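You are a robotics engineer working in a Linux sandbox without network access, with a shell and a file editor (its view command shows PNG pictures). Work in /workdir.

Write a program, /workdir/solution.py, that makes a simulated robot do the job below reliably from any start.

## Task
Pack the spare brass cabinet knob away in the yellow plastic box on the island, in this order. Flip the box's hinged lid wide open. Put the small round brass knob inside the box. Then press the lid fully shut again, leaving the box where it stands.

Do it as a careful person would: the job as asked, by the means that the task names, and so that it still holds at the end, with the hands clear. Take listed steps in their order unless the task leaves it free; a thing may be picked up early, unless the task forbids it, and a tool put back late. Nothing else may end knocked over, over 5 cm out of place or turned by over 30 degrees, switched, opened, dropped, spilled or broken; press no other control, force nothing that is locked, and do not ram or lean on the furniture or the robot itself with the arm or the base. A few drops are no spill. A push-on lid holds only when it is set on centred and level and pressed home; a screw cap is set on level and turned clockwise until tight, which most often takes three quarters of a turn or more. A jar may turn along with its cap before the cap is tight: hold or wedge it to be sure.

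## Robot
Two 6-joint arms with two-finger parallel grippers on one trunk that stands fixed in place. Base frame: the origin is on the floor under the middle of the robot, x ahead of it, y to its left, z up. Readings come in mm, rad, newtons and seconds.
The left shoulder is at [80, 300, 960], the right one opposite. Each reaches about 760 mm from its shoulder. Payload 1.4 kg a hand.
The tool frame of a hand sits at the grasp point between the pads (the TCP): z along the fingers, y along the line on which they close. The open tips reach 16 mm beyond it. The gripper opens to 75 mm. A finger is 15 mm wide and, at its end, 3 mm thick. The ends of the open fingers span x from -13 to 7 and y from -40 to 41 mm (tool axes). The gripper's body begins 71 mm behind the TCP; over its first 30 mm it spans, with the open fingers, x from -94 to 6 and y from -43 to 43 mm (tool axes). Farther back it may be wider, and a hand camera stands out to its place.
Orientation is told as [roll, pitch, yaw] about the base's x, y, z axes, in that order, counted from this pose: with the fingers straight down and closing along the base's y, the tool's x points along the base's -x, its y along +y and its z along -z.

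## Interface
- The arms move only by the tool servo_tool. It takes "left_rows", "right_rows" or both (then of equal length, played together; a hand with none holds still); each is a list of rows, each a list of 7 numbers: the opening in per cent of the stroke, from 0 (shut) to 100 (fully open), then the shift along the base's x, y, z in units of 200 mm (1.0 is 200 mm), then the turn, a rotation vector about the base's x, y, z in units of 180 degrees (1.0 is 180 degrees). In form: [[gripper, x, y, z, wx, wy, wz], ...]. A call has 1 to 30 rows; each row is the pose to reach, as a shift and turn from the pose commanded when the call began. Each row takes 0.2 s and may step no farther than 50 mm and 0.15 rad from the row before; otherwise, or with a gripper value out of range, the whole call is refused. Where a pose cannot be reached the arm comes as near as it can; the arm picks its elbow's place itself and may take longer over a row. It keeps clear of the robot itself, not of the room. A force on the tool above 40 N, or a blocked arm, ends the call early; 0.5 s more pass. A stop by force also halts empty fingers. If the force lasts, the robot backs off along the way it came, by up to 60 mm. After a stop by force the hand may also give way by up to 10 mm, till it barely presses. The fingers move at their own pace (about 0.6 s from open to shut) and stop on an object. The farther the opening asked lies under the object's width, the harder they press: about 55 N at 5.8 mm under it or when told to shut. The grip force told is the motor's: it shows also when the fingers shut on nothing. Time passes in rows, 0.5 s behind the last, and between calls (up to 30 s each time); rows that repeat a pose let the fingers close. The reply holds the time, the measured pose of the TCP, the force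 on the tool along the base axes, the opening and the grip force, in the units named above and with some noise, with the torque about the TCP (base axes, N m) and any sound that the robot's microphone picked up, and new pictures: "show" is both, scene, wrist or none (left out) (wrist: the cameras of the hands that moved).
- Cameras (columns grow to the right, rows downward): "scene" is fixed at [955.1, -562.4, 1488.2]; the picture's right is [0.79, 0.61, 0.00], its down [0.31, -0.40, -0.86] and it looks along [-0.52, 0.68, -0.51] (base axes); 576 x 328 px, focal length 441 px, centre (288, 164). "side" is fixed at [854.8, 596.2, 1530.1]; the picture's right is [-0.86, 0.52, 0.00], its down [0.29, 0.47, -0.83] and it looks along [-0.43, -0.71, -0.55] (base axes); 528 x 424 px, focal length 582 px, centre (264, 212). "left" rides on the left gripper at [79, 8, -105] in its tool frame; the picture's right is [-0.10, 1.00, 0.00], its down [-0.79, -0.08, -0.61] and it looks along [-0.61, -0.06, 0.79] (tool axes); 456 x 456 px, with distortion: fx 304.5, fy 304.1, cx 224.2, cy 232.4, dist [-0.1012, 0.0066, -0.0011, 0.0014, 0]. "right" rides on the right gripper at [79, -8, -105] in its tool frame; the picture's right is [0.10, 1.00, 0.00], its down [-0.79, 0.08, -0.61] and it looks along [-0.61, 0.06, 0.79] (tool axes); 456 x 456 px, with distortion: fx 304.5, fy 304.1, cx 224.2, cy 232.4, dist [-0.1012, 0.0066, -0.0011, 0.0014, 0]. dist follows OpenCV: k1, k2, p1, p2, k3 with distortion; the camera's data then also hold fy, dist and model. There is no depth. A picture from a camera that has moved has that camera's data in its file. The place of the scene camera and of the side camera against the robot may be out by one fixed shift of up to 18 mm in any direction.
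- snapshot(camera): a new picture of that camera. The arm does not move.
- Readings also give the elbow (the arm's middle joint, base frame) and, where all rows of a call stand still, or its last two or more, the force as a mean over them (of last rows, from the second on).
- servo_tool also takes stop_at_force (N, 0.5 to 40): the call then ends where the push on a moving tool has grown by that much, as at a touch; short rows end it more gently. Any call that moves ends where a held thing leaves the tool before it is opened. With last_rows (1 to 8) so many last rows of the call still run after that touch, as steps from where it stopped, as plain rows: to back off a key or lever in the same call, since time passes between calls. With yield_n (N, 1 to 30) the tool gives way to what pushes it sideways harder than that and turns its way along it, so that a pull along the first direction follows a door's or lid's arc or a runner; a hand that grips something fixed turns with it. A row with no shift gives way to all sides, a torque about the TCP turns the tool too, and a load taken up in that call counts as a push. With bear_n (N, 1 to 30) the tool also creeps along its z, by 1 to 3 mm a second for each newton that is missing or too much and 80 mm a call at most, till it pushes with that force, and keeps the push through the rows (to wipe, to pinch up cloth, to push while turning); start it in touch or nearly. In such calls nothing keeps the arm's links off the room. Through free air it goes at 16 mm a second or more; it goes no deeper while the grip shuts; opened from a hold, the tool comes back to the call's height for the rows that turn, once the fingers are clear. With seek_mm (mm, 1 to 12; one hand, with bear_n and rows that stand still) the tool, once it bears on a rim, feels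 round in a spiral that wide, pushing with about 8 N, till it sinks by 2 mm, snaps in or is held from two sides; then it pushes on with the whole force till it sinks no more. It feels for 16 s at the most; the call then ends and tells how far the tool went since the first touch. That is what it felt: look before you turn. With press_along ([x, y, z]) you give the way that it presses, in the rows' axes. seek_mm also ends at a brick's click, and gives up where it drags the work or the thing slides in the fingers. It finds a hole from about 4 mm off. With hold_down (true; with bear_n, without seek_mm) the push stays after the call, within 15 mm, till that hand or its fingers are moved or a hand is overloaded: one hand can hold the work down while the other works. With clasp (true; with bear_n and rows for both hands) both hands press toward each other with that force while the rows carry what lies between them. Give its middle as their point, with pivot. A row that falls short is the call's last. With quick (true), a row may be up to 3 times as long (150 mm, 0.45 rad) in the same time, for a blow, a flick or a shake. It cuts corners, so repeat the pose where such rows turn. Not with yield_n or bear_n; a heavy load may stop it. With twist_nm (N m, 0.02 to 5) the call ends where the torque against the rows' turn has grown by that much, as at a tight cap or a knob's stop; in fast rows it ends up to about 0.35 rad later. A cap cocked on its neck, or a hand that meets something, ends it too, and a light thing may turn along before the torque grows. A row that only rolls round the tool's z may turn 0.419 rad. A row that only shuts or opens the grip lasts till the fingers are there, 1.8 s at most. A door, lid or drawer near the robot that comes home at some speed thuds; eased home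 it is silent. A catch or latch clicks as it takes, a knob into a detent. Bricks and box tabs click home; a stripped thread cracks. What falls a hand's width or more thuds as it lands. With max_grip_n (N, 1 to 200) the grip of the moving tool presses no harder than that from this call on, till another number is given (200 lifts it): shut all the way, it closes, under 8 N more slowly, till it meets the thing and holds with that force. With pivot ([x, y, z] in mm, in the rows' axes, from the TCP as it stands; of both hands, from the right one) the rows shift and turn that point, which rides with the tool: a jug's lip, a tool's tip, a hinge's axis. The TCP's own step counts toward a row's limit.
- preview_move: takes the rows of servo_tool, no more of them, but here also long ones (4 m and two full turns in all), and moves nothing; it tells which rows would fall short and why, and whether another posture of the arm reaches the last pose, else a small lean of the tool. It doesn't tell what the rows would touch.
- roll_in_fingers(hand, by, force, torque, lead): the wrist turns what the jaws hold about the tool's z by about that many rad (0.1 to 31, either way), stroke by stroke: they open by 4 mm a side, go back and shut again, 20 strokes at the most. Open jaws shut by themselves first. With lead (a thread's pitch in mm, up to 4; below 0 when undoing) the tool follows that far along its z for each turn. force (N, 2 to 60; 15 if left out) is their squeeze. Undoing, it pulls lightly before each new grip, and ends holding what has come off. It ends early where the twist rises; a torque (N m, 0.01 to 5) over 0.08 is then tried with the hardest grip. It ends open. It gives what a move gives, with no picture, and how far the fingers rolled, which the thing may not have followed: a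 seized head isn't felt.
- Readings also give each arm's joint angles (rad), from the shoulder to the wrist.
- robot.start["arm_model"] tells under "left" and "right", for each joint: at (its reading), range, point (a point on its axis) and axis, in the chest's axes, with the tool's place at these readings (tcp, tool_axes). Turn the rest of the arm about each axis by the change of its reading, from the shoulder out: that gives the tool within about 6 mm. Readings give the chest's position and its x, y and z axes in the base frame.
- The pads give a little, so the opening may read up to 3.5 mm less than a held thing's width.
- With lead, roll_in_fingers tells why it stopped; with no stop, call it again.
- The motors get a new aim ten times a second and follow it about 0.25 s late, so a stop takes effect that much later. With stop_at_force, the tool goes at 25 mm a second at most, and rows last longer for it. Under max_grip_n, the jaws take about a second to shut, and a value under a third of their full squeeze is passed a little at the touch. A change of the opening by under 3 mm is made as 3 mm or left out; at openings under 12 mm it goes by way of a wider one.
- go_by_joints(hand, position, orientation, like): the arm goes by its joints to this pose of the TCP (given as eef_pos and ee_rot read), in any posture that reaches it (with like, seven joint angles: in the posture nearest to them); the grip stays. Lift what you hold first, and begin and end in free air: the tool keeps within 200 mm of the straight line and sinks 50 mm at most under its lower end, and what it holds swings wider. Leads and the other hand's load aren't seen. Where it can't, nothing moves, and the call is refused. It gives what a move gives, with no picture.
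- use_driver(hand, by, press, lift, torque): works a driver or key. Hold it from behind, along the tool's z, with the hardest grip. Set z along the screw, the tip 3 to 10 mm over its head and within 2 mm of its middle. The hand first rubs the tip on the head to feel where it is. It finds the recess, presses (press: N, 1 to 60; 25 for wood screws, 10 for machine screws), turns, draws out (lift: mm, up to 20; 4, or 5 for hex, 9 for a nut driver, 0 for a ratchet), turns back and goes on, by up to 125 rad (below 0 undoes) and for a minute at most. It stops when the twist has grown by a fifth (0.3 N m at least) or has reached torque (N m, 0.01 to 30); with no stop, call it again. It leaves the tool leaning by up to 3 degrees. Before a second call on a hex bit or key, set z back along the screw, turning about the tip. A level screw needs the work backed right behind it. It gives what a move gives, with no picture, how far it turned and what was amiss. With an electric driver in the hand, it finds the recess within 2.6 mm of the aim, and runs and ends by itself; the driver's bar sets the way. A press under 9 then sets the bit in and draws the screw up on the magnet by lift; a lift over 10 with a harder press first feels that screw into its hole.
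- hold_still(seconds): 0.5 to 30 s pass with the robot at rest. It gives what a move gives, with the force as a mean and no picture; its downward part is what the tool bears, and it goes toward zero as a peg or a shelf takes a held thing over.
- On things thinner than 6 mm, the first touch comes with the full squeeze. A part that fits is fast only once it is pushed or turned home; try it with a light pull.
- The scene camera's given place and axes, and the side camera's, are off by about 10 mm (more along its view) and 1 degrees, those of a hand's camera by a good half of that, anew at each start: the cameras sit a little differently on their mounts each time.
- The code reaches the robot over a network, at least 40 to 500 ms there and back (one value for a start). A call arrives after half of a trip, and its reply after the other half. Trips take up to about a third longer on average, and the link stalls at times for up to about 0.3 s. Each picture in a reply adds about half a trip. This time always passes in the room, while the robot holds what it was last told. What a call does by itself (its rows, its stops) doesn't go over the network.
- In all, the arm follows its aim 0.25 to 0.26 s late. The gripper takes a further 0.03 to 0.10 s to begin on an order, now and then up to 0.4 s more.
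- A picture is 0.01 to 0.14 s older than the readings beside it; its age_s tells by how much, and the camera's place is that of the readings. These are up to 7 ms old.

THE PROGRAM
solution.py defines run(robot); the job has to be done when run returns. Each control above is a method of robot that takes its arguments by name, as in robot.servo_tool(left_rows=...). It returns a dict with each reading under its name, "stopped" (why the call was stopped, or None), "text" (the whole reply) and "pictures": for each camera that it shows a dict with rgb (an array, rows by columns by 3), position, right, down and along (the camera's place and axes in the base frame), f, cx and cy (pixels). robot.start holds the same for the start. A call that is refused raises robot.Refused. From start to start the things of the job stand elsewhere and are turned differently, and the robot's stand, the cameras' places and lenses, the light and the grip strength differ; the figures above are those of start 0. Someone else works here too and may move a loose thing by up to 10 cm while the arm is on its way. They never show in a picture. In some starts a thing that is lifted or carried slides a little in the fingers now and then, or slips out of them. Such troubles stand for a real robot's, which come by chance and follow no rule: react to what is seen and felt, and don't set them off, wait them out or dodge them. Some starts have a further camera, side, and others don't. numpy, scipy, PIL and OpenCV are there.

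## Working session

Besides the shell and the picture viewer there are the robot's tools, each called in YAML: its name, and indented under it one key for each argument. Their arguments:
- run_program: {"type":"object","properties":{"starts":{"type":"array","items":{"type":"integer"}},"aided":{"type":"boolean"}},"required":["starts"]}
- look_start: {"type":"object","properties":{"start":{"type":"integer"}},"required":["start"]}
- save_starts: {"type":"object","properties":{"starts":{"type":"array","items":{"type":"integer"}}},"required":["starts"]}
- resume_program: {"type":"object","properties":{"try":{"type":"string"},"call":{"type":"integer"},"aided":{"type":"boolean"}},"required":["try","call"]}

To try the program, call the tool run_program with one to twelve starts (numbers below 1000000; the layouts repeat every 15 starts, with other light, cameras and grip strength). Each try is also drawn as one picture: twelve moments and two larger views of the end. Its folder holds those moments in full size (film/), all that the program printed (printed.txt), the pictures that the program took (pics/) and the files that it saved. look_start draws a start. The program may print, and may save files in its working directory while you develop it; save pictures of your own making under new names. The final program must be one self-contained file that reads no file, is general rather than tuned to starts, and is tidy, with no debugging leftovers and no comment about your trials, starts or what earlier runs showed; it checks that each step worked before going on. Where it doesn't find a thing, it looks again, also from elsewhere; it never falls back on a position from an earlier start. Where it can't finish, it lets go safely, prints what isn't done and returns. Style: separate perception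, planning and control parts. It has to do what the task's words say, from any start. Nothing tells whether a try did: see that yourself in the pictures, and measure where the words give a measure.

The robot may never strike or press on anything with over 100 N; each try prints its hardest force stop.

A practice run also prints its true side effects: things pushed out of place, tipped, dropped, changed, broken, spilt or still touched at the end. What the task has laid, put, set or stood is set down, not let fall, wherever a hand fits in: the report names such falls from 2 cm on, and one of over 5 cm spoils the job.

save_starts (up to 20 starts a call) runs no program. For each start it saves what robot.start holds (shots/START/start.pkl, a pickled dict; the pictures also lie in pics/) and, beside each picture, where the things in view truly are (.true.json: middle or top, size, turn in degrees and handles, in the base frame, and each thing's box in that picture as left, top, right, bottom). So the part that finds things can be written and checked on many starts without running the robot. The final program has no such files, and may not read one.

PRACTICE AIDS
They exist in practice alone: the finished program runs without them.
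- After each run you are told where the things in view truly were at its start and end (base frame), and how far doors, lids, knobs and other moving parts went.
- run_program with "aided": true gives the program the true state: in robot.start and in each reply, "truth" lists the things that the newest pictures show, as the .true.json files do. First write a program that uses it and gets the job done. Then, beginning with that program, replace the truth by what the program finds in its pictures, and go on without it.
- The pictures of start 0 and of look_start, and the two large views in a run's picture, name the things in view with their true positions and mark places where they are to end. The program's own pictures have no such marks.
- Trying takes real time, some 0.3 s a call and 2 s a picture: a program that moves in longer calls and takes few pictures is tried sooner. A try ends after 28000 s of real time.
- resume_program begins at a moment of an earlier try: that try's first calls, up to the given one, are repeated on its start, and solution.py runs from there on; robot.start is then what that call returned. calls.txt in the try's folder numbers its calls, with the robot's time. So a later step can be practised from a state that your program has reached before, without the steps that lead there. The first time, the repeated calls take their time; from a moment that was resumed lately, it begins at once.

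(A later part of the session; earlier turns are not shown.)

View /workdir/dev/m.png

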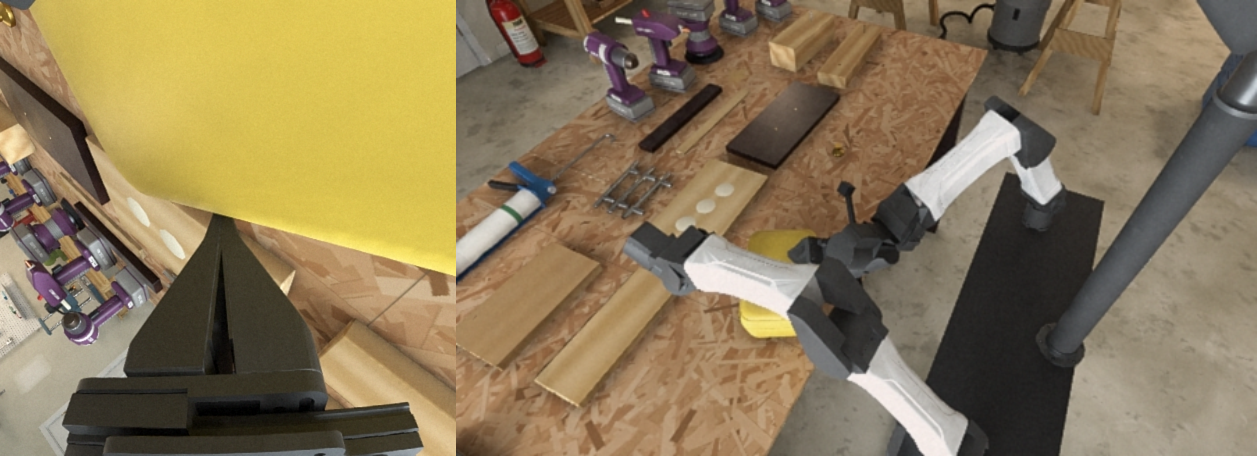

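```bash
cd /workdir; grep -h -o "stopped in row[^|]*" runs/*/printed.txt | sed 's/row [0-9]*/row N/' | cut -c1-260 | sort | uniq -c | sort -rn | head -20; cat dev/e32.py; cut -c1-200 runs/035_start1/printed.txt | head -30
```

```text
      4 stopped in row N (left hand): the arm was blocked (hand on something outside); the commanded pose is now the measured one
      3 stopped in row N (right hand): the arm was blocked; the commanded pose is now the measured one
      3 stopped in row N (right hand): the arm was blocked (hand on something   
      2 stopped in row N (right hand): the held thing left the tool; the commanded pose is now the measured one
      2 stopped in row N (right hand): the force on the tool passed its limit   
      2 stopped in row N (left hand): the held thing left the tool; the commanded pose is now the measured one
      2 stopped in row N (left hand): the force on the tool passed its limit a  
      2 stopped in row N (left hand): the arm was blocked; the commanded pose is now the measured one
      1 stopped in row N (right hand): the force on the tool passed its limit at 40 N (the readings are from after the stop); the commanded pose is now the measured one
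      1 stopped in row N (right hand): the arm was blocked (hand on something outside); the commanded pose is now the measured one [ 0.   0.1  0.1  0.2  0.1 -0. ]
      1 stopped in row N (left hand): the force on the tool passed its limit at 40 N (the readings are from after the stop); the commanded pose is now the measured one
      1 stopped in row N (left hand): the force on the tool passed its limit at 40 N (the readings are from after the stop); the
def run(robot):
    J=Job(robot);b0=tbox(robot.start);tr(robot.start)
    for h in J.hands.values(): h.box=b0
    J.get_ready();H=J.hands['right' if np.degrees(rotvec(b0.R)[2])%360>180 else 'left']
    first=True
    def sp(**k):
        try: J.play(**k)
        except Stopped as e: return str(e)[28:50]
    for tilt,z,tw,deep in ((48,47,0,-5),(48,50,0,-5),(48,43,0,-5),(48,39,0,-5),(56,48,0,-5),(56,45,0,-5),(64,48,0,-5),(40,47,0,-5),(48,53,0,-5)):
        pin=holding(about([1,0,0],np.array(tw))@aim(180,tilt),[-6.5,0,16],np.array([69.5,0,z]))
        if first: J.view_box(H,pin,[40,0,45],75);J.go(H,H.arm.solve(H.box@pin.shifted([22,0,15])));first=False
        H.line(H.box@pin.shifted([30,0,12]),8).line(H.box@pin.shifted([18,0,3]),5);J.play();F=fit_box(H.look(),H.box,tilt=0.02,yaw=0.04);H.box=F.pose
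        H.line(H.box@pin.shifted([8,0,1]),4);J.play();H.settle(0.8,4)
        H.line(H.box@pin.shifted([deep,0,0]),2.5).wait(1);J.play();p=(H.box.inv()@H.pose).p-pin.p
        H.wait(6,60);sp(max_grip_n=6);F=fit_box(H.look(),H.box,tilt=0.02,yaw=0.04);o=[tilt,z,p,'seen',F.pose.inv()@H.pose@np.array([-6.5,0,16]),'w',H.width,H.reply[H.name+'_finger_force']]
        if H.width>66:
            H.point=pin.inv()@np.array([72,0,50.]);p0=H.pose@H.point
            for D in (2,3.5,5,6.5,8,9.5,11,12.5,14):
                H.push([0,0,-D],2);e=sp();d=H.box.R.T@(H.pose@H.point-p0)
                if e or d[2]<-2-0.5*D: o+=[e or '',f'slip {d[2]:.0f}'];break
                held=-wrench(H)[2]
            o+=['held',held]
            H.wait(1,75);sp();H.push(np.zeros(3),4);sp()
        log(*o,tr(H.reply))
        H.wait(3,75);sp(max_grip_n=200);H.line(H.box@pin.shifted([18,0,3]),5);sp()
  fit r 0.76 204 [ 0.5  5.7 -3.5] [ 0.8 -0.8  0.1] 0.0
48 43 0 [-3.9 -0.8  1.6] w 69.8 10.9  |box 0,0,0 0d lid -0.0  |box 1,1,1 -1d lid 0.0  |box 2,2,1 -1d lid 0.0
     5.1:-1.2/69.8 8.2:-2.4/69.8 10.3:-2.8/69.8 12.0:-4.0/69.8 14.0:-5.2/69.8 15.8:-5.9/69.8 ): the arm was blocked; the comm  |box 4,3,1 -1d t1 lid 0.0 stops so far: 1 stopped in row 3 (right hand): 
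43 38 0 [ 0.5  2.6 -6.4] w 69.4 11.5  |box 3,3,1 0d lid -0.0  |box 3,3,1 0d lid -0.0  |box 4,2,1 0d lid -0.0 stops so far: 1
     3.6:-1.5/69.4 6.5:-2.3/69.4 8.3:-3.2/69.4 8.1:-15.2/69.1  |box 3,1,1 0d lid -0.0 stops so far: 1
Traceback (most recent call last):
  File "solution.py", line 888, in run
    H.push(np.zeros(3),4);J.play()
                          ~~~~~~^^
  File "solution.py", line 708, in play
    play(*self.hands.values(), **options)
    ~~~~^^^^^^^^^^^^^^^^^^^^^^^^^^^^^^^^^
  File "solution.py", line 690, in play
    raise Stopped(reply["stopped"])
<run_path>.Stopped: stopped in row 2 (right hand): the held thing left the tool; the commanded pose is now the measured one
```

```bash
cd /workdir && ls -la . src dev | head -150 && cat dev/mk.sh && wc -l src/*.py
```

```text
.:
total 80
drwxr-xr-x  8 agent agent  4096 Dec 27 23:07 .
drwxr-xr-x 22 root  root   4096 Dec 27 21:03 ..
drwxr-xr-x  2 agent agent  4096 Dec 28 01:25 dev
drwxr-xr-x  2 agent agent  4096 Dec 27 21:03 pics
drwxr-xr-x 73 agent agent  4096 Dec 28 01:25 runs
drwxr-xr-x 22 agent agent  4096 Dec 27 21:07 shots
-rw-r--r--  1 agent agent 45268 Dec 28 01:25 solution.py
drwxr-xr-x  2 agent agent  4096 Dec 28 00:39 src
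drwxr-xr-x  3 agent agent  4096 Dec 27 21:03 start0

dev:
total 196612
drwxr-xr-x 2 agent agent      4096 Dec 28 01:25 .
drwxr-xr-x 8 agent agent      4096 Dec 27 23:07 ..
-rw-r--r-- 1 agent agent       470 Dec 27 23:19 cm.py
-rw-r--r-- 1 agent agent       529 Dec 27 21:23 col.py
-rw-r--r-- 1 agent agent       614 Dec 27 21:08 crop.py
-rw-r--r-- 1 agent agent      9497 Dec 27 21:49 ctl.py
-rw-r--r-- 1 agent agent       705 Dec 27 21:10 e1.py
-rw-r--r-- 1 agent agent      2660 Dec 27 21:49 e10.py
-rw-r--r-- 1 agent agent      1696 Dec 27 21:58 e11.py
-rw-r--r-- 1 agent agent      1900 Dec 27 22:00 e12.py
-rw-r--r-- 1 agent agent      1341 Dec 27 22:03 e13.py
-rw-r--r-- 1 agent agent      1512 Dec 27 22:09 e14.py
-rw-r--r-- 1 agent agent      1041 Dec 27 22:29 e15.py
-rw-r--r-- 1 agent agent      1989 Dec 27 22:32 e16.py
-rw-r--r-- 1 agent agent      1421 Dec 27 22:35 e17.py
-rw-r--r-- 1 agent agent      1539 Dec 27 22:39 e18.py
-rw-r--r-- 1 agent agent      2188 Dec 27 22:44 e19.py
-rw-r--r-- 1 agent agent       653 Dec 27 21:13 e2.py
-rw-r--r-- 1 agent agent      1971 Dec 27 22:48 e20.py
-rw-r--r-- 1 agent agent      2047 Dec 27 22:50 e21.py
-rw-r--r-- 1 agent agent      1749 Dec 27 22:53 e22.py
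-rw-r--r-- 1 agent agent      2513 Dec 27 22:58 e23.py
-rw-r--r-- 1 agent agent      2194 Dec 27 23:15 e24.py
-rw-r--r-- 1 agent agent      3096 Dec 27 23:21 e25.py
-rw-r--r-- 1 agent agent      2864 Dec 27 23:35 e26.py
-rw-r--r-- 1 agent agent      1112 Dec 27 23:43 e27.py
-rw-r--r-- 1 agent agent      3914 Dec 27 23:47 e28.py
-rw-r--r-- 1 agent agent      4054 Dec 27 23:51 e29.py
-rw-r--r-- 1 agent agent       686 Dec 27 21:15 e3.py
-rw-r--r-- 1 agent agent      3287 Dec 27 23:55 e30.py
-rw-r--r-- 1 agent agent       134 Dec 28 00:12 e31.py
-rw-r--r-- 1 agent agent      1693 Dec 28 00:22 e32.py
-rw-r--r-- 1 agent agent      1451 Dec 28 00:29 e33.py
-rw-r--r-- 1 agent agent       946 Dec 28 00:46 e34.py
-rw-r--r-- 1 agent agent       866 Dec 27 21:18 e4.py
-rw-r--r-- 1 agent agent       791 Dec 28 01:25 e40.py
-rw-r--r-- 1 agent agent       732 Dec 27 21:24 e5.py
-rw-r--r-- 1 agent agent       729 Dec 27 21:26 e6.py
-rw-r--r-- 1 agent agent      1480 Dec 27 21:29 e7.py
-rw-r--r-- 1 agent agent       680 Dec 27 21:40 e8.py
-rw-r--r-- 1 agent agent       839 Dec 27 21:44 e9.py
-rw-r--r-- 1 agent agent      4611 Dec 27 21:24 explib.py
-rw-r--r-- 1 agent agent      6099 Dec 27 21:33 fit2.py
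-rw-r--r-- 1 agent agent      3308 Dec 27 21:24 fitshape.py
-rw-r--r-- 1 agent agent      1101 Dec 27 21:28 geo.py
-rw-r--r-- 1 agent agent      2109 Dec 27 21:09 kin.py
-rw-r--r-- 1 agent agent       713 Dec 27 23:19 lib.py
-rw-r--r-- 1 agent agent    857371 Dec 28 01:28 m.png
-rw-r--r-- 1 agent agent    826755 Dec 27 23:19 m1.png
-rw-r--r-- 1 agent agent   1671875 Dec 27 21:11 m2.png
-rw-r--r-- 1 agent agent   2917301 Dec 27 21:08 m3.png
-rw-r--r-- 1 agent agent        54 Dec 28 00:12 mk.sh
-rw-r--r-- 1 agent agent       642 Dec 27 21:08 mont.py
-rw-r--r-- 1 agent agent     10494 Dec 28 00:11 old_plan.py
-rw-r--r-- 1 agent agent     14529 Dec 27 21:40 per.py
-rw-r--r-- 1 agent agent      6487 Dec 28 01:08 pinch_job.py
-rw-r--r-- 1 agent agent     10492 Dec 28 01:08 pinch_plan.py
-rw-r--r-- 1 agent agent       587 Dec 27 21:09 reach.py
-rw-r--r-- 1 agent agent      1813 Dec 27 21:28 s1.py
-rw-r--r-- 1 agent agent      1290 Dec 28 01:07 s10.py
-rw-r--r-- 1 agent agent      1151 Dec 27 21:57 s2.py
-rw-r--r-- 1 agent agent      1045 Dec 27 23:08 s3.py
-rw-r--r-- 1 agent agent       959 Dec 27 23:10 s4.py
-rw-r--r-- 1 agent agent      1212 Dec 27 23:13 s5.py
-rw-r--r-- 1 agent agent       331 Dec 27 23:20 s6.py
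-rw-r--r-- 1 agent agent       781 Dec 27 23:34 s7.py
-rw-r--r-- 1 agent agent      1920 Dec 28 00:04 s8.py
-rw-r--r-- 1 agent agent       339 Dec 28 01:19 s9.py
-rw-r--r-- 1 agent agent       507 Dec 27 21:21 stiff.py
-rw-r--r-- 1 agent agent       824 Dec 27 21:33 t1.py
-rw-r--r-- 1 agent agent       390 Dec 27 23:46 t10.py
-rw-r--r-- 1 agent agent      1028 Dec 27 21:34 t2.py
-rw-r--r-- 1 agent agent       894 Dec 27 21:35 t3.py
-rw-r--r-- 1 agent agent      2847 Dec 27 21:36 t4.py
-rw-r--r-- 1 agent agent      2226 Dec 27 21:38 t5.py
-rw-r--r-- 1 agent agent       630 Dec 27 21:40 t6.py
-rw-r--r-- 1 agent agent       727 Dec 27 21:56 t7.py
-rw-r--r-- 1 agent agent       325 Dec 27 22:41 t8.py
-rw-r--r-- 1 agent agent      1428 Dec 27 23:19 t9.py
-rw-r--r-- 1 agent agent       653 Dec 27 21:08 tr.py
-rw-r--r-- 1 agent agent 194650982 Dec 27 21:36 views.pkl
-rw-r--r-- 1 agent agent      1594 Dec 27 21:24 vis0.py
-rw-r--r-- 1 agent agent       920 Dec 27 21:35 vt.py
-rw-r--r-- 1 agent agent      7978 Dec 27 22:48 xl.py
-rw-r--r-- 1 agent agent      1924 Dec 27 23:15 xl2.py
-rw-r--r-- 1 agent agent      1555 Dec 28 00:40 xl3.py
-rw-r--r-- 1 agent agent       235 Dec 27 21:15 z.py

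src:
total 56
drwxr-xr-x 2 agent agent  4096 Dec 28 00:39 .
drwxr-xr-x 8 agent agent  4096 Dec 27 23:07 ..
-rw-r--r-- 1 agent agent 15722 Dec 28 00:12 a_per.py
-rw-r--r-- 1 agent agent  4007 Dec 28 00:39 c_kin.py
-rw-r--r-- 1 agent agent 11158 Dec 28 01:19 d_plan.py
-rw-r--r-- 1 agent agent  5429 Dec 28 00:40 e_ctl.py
-rw-r--r-- 1 agent agent  6606 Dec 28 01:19 f_job.py
cat src/[a-z]_*.py dev/xl3.py dev/$1.py > solution.py
  333 src/a_per.py
   72 src/c_kin.py
  219 src/d_plan.py
  114 src/e_ctl.py
  145 src/f_job.py
  883 total
```

```bash
cd /workdir && cat src/a_per.py
```

```text
import cv2
import numpy as np
from scipy.ndimage import gaussian_filter, map_coordinates
from scipy.spatial.transform import Rotation as Rot


def unit(v):
    return v / np.maximum(np.linalg.norm(v, axis=-1, keepdims=True), 1e-12)


def turn(vector):
    """Rotation matrices of rotation vectors."""
    vector = np.asarray(vector, float)
    return Rot.from_rotvec(vector.reshape(-1, 3)).as_matrix().reshape(vector.shape + (3,))


def rotvec(R):
    return Rot.from_matrix(R).as_rotvec()


def apply(R, v):
    return (R @ np.asarray(v, float)[..., None])[..., 0]


def norm(v):
    return np.linalg.norm(v, axis=-1)


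class Pose:
    """A rigid placement, or a stack of them: points map as R @ x + p."""

    def __init__(self, R=np.eye(3), p=(0, 0, 0)):
        self.R, self.p = np.array(R, float), np.array(p, float)

    def __matmul__(self, other):
        if isinstance(other, Pose):
            return Pose(self.R @ other.R, apply(self.R, other.p) + self.p)
        points = np.asarray(other, float)
        return points @ np.swapaxes(self.R, -1, -2) + (self.p if points.ndim == 1 else self.p[..., None, :])

    def __getitem__(self, index):
        return Pose(self.R[index], self.p[index])

    def inv(self):
        R = np.swapaxes(self.R, -1, -2)
        return Pose(R, -apply(R, self.p))

    def shifted(self, d):
        return Pose(self.R, self.p + d)

    def turned(self, vector, centre):
        R = turn(vector)
        return Pose(R @ self.R, centre + apply(R, self.p - centre))


def holding(R, point, place):
    """The pose with axes R that has one of its own points at a place."""
    return Pose(R, place - apply(R, point))


# Box frame: origin under the middle, x toward the lip, y along the hinge, z up.
HALF_DEPTH, HALF_LENGTH, CORNER, SEAM_Z = 69.0, 105.0, 25.3, 44.6
HINGE = np.array([-71.0, 0.0, 44.0])
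BASE_PROFILE = [(0, 12), (2, 6.7), (6, 5.1), (43.5, 0)]
LID_PROFILE = [(45.5, 0), (68, 2.6), (70.8, 5), (72.6, 8), (74, 12), (75.1, 18)]


def ring(z, inset, n=9):
    r = max(CORNER - 0.15 * inset, 2)
    t = np.linspace(0, np.pi / 2, n)
    return np.vstack([np.c_[sx * (HALF_DEPTH - inset - r) + r * np.cos(t + k * np.pi / 2),
                            sy * (HALF_LENGTH - inset - r) + r * np.sin(t + k * np.pi / 2), np.full(n, z)]
                      for k, (sx, sy) in enumerate([(1, 1), (-1, 1), (-1, -1), (1, -1)])])


def resample(loop, step):
    """Evenly spaced points on a closed polygon, and the polygon's direction at each."""
    loop = np.vstack([loop, loop[:1]])
    s = np.r_[0, np.cumsum(np.linalg.norm(np.diff(loop, axis=0), axis=1))]
    t = np.arange(0, s[-1], step)
    k = np.searchsorted(s, t, side="right") - 1
    d = unit(loop[k + 1] - loop[k])
    return loop[k] + d * (t - s[k])[:, None], d


BASE = np.vstack([ring(*level) for level in BASE_PROFILE])
LID = np.vstack([ring(*level) for level in LID_PROFILE])
SEAM, SEAM_DIR = resample(ring(SEAM_Z, 0, 13), 3.5)


def lid_pose(angle):
    R = turn([0, -angle, 0])
    return Pose(R, HINGE - R @ HINGE)


class Picture:
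    """A picture with its lens, its place and the colour maps that the finders use."""

    def __init__(self, data):
        self.rgb = np.asarray(data["rgb"])
        axes = np.array([data["right"], data["down"], data["along"]], float).T
        self.place = Pose(Rot.from_matrix(axes).as_matrix(), data["position"])
        self.f = np.array([data["f"], data.get("fy", data["f"])], float)
        self.centre = np.array([data["cx"], data["cy"]], float) - 0.5
        self.dist = np.array(data.get("dist", np.zeros(5)), float)
        self.size = np.array(self.rgb.shape[1::-1])
        self.colour = cv2.GaussianBlur(self.rgb.astype(np.float32), (0, 0), 0.6)
        r, g, b = np.moveaxis(cv2.GaussianBlur(self.colour, (0, 0), 0.6) + 6, -1, 0)
        self.yellow = (g - b - 1.5 * np.maximum(r - g, 0) - 2 * np.maximum(g - r, 0)) / np.maximum(r, g)
        self.chroma = np.stack([np.log(r / g), np.log(b / g), np.log(g)], -1)
        self.light = np.log(self.colour[..., :2].mean(-1) + 8)
        self.hidden = np.zeros(self.rgb.shape[:2], np.uint8)

    def pixels(self, points):
        """Pixels of points given in the camera's frame."""
        u = np.clip(points[..., :2] / np.maximum(points[..., 2:], 5), -20, 20)
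        k1, k2, p1, p2 = self.dist[:4]
        x, y = u[..., 0], u[..., 1]
        r2 = np.minimum(x * x + y * y, 2.5)
        d = np.stack([2 * p1 * x * y + p2 * (r2 + 2 * x * x), p1 * (r2 + 2 * y * y) + 2 * p2 * x * y], -1)
        return (u * (1 + k1 * r2 + k2 * r2 * r2)[..., None] + d) * self.f + self.centre

    def rays(self, pixels):
        """Directions, with unit depth in the camera's frame, of pixels."""
        pixels = np.asarray(pixels, float)
        u = np.concatenate([(pixels - self.centre) / self.f, np.ones(pixels.shape[:-1] + (1,))], -1)
        for _ in range(6):
            u[..., :2] += (pixels - self.pixels(u * 100)) / self.f
        return u

    def sample(self, image, pixels):
        """Values of a map at pixels; NaN outside the picture and behind the gripper."""
        if image.ndim == 3:
            return np.stack([self.sample(image[..., k], pixels) for k in range(image.shape[2])], -1)
        at = [pixels[..., 1], pixels[..., 0]]
        values = map_coordinates(image, at, order=1, cval=np.nan)
        return np.where(map_coordinates(self.hidden, at, order=0) > 0, np.nan, values)

    def fill(self, *outlines):
        mask = np.zeros(self.rgb.shape[:2], np.uint8)
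        for outline in outlines:
            cv2.fillPoly(mask, [np.round(outline).astype(np.int32)], 1)
        return mask

    def hide(self, centres, radii):
        """Marks the pixels behind these balls (base frame) as hidden."""
        X = self.place.inv() @ centres
        for x, pixel, r in zip(X, self.pixels(X), radii):
            if x[2] > max(r, 0.4 * norm(x)):
                cv2.circle(self.hidden, tuple(int(v) for v in pixel), int(self.f[0] * r / x[2]), 1, -1)


def grow(mask, px):
    kernel = cv2.getStructuringElement(cv2.MORPH_ELLIPSE, (2 * abs(int(px)) + 1,) * 2)
    return (cv2.dilate if px > 0 else cv2.erode)(mask.astype(np.uint8), kernel) > 0


def likeness(pic, inside, outside):
    """For each pixel, the chance that its colour is one of those inside rather than outside."""
    shape = (32, 32, 8)
    cell = (pic.chroma - [-0.3, -2.4, 2.0]) / [1.0, 2.8, 3.7] * shape
    cell = np.clip(cell, 0, np.array(shape) - 1)
    index = np.ravel_multi_index(np.moveaxis(np.round(cell).astype(int), -1, 0), shape)
    a, b = (gaussian_filter(np.bincount(index[m], minlength=np.prod(shape)).reshape(shape) / max(m.sum(), 1), 0.9)
            for m in (inside, outside))
    return map_coordinates((a + 1e-7) / (a + b + 3e-7), np.moveaxis(cell, -1, 0), order=1)


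def outline(pic, seen, body, spacing=4):
    """Points and directions, in the body's frame, along the outline of a convex body."""
    X = seen @ body
    body, X = body[X[:, 2] > 8], X[X[:, 2] > 8]
    if len(X) < 4:
        return np.zeros((0, 3)), np.zeros((0, 3))
    hull = cv2.convexHull((1000 * X[:, :2] / X[:, 2:]).astype(np.float32), returnPoints=False)[:, 0]
    return resample(body[hull], spacing * max(np.median(X[:, 2]), 80) / pic.f[0])


def search_lines(pic, X, D, reach):
    """Pixel lines across the edges through points X with directions D (camera frame)."""
    p = pic.pixels(X)
    t = unit(pic.pixels(X + 0.5 * D) - p)
    normal = np.c_[t[:, 1], -t[:, 0]]
    steps = np.arange(-reach - 4, reach + 4.01, 0.5)
    return p[:, None] + normal[:, None] * steps[None, :, None], normal


def find_borders(pic, chance, X, D, reach):
    """Where the box's colour ends on each search line: pixels, and which lines have such a place."""
    lines, normal = search_lines(pic, X, D, reach)
    c = pic.sample(chance, lines)
    total = np.pad(np.cumsum(np.nan_to_num(c, nan=0.5), 1), ((0, 0), (1, 0)))
    step = (total[:, 8:-9] - total[:, :-17] - total[:, 17:] + total[:, 9:-8]) / 8
    at = (step - 0.2 * np.abs(np.linspace(-1, 1, step.shape[1]))).argmax(1)
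    row = np.arange(len(X))
    near = pic.sample(pic.colour, lines[row[:, None], at[:, None] + np.arange(17)])
    inner, outer = near[:, 1:4].mean(1), near[:, -4:-1].mean(1)
    d = (inner - outer)[:, None]
    share = np.clip(((near[:, 2:-2] - outer[:, None]) * d).sum(2) / ((d * d).sum(2) + 1e-6), 0, 1)
    found = lines[row, at + 8] + normal * (0.5 * share.sum(1) - 3.25)[:, None]
    return found, (step[row, at] > 0.5) & np.isfinite(found).all(1), np.isfinite(c[:, c.shape[1] // 2])


def find_dark_line(pic, chance, X, D, reach):
    """Where a thin dark line on the box crosses each search line."""
    lines, normal = search_lines(pic, X, D, reach)
    light, c = pic.sample(pic.light, lines), pic.sample(chance, lines)
    depth = np.minimum(light[:, 2:-14], light[:, 14:-2]) - light[:, 8:-8]
    depth = np.nan_to_num(depth * (np.minimum(c[:, :-16], c[:, 16:]) > 0.4))
    at = (depth * (1 - 0.4 * np.abs(np.linspace(-1, 1, depth.shape[1])))).argmax(1)
    row = np.arange(len(X))
    a, b, c = (light[row, at + k] for k in (7, 8, 9))
    found = lines[row, at + 8] + normal * np.clip(0.25 * (a - c) / np.maximum(a + c - 2 * b, 1e-6), -0.5, 0.5)[:, None]
    return found, (depth[row, at] > 0.05) & np.isfinite(found).all(1)


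class Fit:
    def __init__(self, pose, angle, support, count, spread):
        self.pose, self.angle, self.support, self.count, self.spread = pose, angle, support, count, spread


def box_edges(pic, seen, angle, reach):
    """Matches the box's outline and seam with the picture: model points, directions, on-lid flags and rays."""
    shut = abs(angle) < 0.01
    parts = [(Pose(), np.vstack([BASE, LID]))] if shut else [(Pose(), BASE), (lid_pose(angle), LID)]
    rims = [outline(pic, seen @ place, body) for place, body in parts]
    masks = [pic.fill(pic.pixels(seen @ place @ rim[0])) if len(rim[0]) else pic.fill() for (place, _), rim in zip(parts, rims)]
    whole, free = np.maximum.reduce(masks), pic.hidden == 0
    inside = grow(whole, -min(reach, 6) - 1) & (pic.yellow > (0.1 if reach > 6 else 0.0)) & free
    outside = grow(whole, reach + 40) & ~grow(whole, min(reach, 8) + 1) & (pic.yellow < 0.16) & free
    if inside.sum() < 30:
        return None
    chance = likeness(pic, inside, outside)
    matches, tried = [], 0
    for k, ((place, _), (P, D)) in enumerate(zip(parts, rims)):
        if not shut and len(P):
            keep = pic.sample(grow(masks[1 - k], 3).astype(float), pic.pixels(seen @ place @ P)) == 0
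            P, D = P[keep], D[keep]
        if len(P):
            found, good, visible = find_borders(pic, chance, seen @ place @ P, D @ (seen @ place).R.T, reach)
            matches.append((P[good], D[good], np.full(good.sum(), k == 1), found[good]))
            tried += visible.sum()
    if shut and np.linalg.norm(seen.p) / pic.f[0] < 1.5:
        X = seen @ SEAM
        facing = -(unit(X) * (np.cross(SEAM_DIR, [0, 0, 1]) @ seen.R.T)).sum(1) > 0.25
        if facing.any():
            found, good = find_dark_line(pic, chance, X[facing], SEAM_DIR[facing] @ seen.R.T, reach)
            good &= np.abs(SEAM[facing, 1]) > 40
            matches.append((SEAM[facing][good], SEAM_DIR[facing][good], np.zeros(good.sum(), bool), found[good]))
            tried += good.sum()
    if not matches:
        return None
    P, D, on_lid, found = (np.concatenate(part) for part in zip(*matches))
    return P, D, on_lid, pic.rays(found), tried


def fit_box(pic, guess, angle=0.0, shift=15.0, tilt=0.05, yaw=0.1, swing=0.0, reaches=(30, 18, 10, 6, 4, 3)):
    """Refines the box's pose (and, with swing, the lid's angle). shift, tilt, yaw, swing: how unsure the guess is."""
    sigma = np.array([shift, shift, shift, tilt, tilt, yaw, max(swing, 1e-6)])
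    x, start, fit = np.zeros(7), pic.place.inv() @ guess, None

    def seen(x):
        return start @ Pose(turn(x[3:6]), x[:3])

    def misses(x):
        lid = lid_pose(angle + x[6])
        X = seen(x) @ np.where(on_lid[:, None], lid @ P, P)
        plane = np.cross(X, np.where(on_lid[:, None], D @ lid.R.T, D) @ seen(x).R.T)
        return pic.f[0] * (plane * rays).sum(1) / np.linalg.norm(plane[:, :2], axis=1)

    for reach in reaches:
        edges = box_edges(pic, seen(x), angle + x[6], reach)
        if edges is None or len(edges[0]) < 12:
            return None
        P, D, on_lid, rays, tried = edges
        for scale in np.array([1, 0.6, 0.4, 0.25, 0.2]) * reach:
            r = misses(x)
            J = np.stack([(misses(x + 1e-3 * d) - r) / 1e-3 for d in np.diag(sigma)], 1)
            w = 0.5 / (1 + (r / scale) ** 2) ** 2 / max(scale, 0.8) ** 2
            H = J.T @ (J * w[:, None]) + np.eye(7)
            x -= sigma * np.linalg.solve(H, J.T @ (w * r) + x / sigma)
        count = int((np.abs(misses(x)) < 1.2).sum())
        fit = Fit(pic.place @ seen(x), angle + x[6], count / max(tried, 1), count, sigma * np.sqrt(np.diag(np.linalg.inv(H))))
    return fit


# Tool frame: the outline of a finger as (x, distance from its pad, z).
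FINGER_EDGE = np.array([(6.5, 21.9, -45), (6.5, 9, -14.3), (6.5, 3, 16), (6.5, 1.1, 16), (-6.2, 0.1, 16), (-48, 1.9, -35)])


def mount(side):
    """The hand camera's nominal place in the tool frame; side is +1 on the left hand, -1 on the right."""
    axes = np.array([[-0.097 * side, 0.995, 0], [-0.787, -0.077 * side, -0.612], [-0.609, -0.059 * side, 0.791]])
    return Pose(Rot.from_matrix(axes.T).as_matrix(), [79, 7.7 * side, -105])


def finger_edges(width):
    """Points and directions along the outlines of both fingers, in the tool frame."""
    P, D = resample(FINGER_EDGE, 1.0)
    n = int(np.linalg.norm(np.diff(FINGER_EDGE, axis=0), axis=1).sum())
    P, D = P[:n] + [0, width / 2, 0], D[:n]
    return np.vstack([P, P * [1, -1, 1]]), np.vstack([D, D * [1, -1, 1]])


def find_mount(pics, side, width):
    """The camera's true place in the tool frame, from the outline of the fingers in its pictures."""
    pic, (P, D), nominal = pics[0], finger_edges(width), mount(side)
    gx, gy = (np.concatenate([cv2.Sobel(np.log(p.colour + 12), cv2.CV_32F, *d) / 8 for p in pics], -1) for d in ((1, 0), (0, 1)))
    X, D = nominal.inv() @ P, D @ nominal.R
    normal = search_lines(pic, X, D, 0)[1]
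    sector = np.round(np.arctan2(normal[:, 1], normal[:, 0]) % np.pi / (np.pi / 12)).astype(int) % 12
    edge = np.stack([np.minimum(np.abs(gx * np.cos(a) + gy * np.sin(a)), 0.2).mean(-1) for a in np.arange(12) * np.pi / 12])

    def strength(maps, x):
        px = pic.pixels(X[None] + x[:, None, :3] + np.cross(x[:, None, 3:] / 300, X[None]))
        return map_coordinates(maps, [np.broadcast_to(sector, px.shape[:2]), px[..., 1], px[..., 0]], order=1).mean(1)

    best = np.zeros(6)
    for span, n, blur in ((18, 25, 1.5), (2.4, 9, 0.7), (0.6, 7, 0.5)):
        grid = np.stack(np.meshgrid(*[np.linspace(-span, span, n)] * 3), -1).reshape(-1, 3)
        maps = gaussian_filter(edge, (0, blur, blur))
        for trial in (np.c_[grid, 0 * grid], np.linspace(-8, 8, 33)[:, None] * np.eye(6)[5]):
            best = (best + trial)[strength(maps, best + trial).argmax()]
    return nominal @ Pose(turn(best[3:] / 300), best[:3]).inv(), strength(edge, best[None])[0] / edge.mean()


def gripper_mask(pic, camera, width):
    """The part of a hand camera's picture that its own gripper covers."""
    finger = FINGER_EDGE[:-1].tolist() + [(-48, 0, -35), (-94, 0, -62), (6.5, 0, -75), (6.5, 26, -75), (6.5, 26, -52)]
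    finger = np.array(finger) + [0, width / 2, 0]
    mask = pic.fill(*(pic.pixels(camera.inv() @ (finger * [1, s, 1])) for s in (1, -1)))
    mask[int(pic.pixels(camera.inv() @ np.array([6.5, 0, -58]))[1]) - 15:] = 1
    return grow(mask, 4).astype(np.uint8)
```

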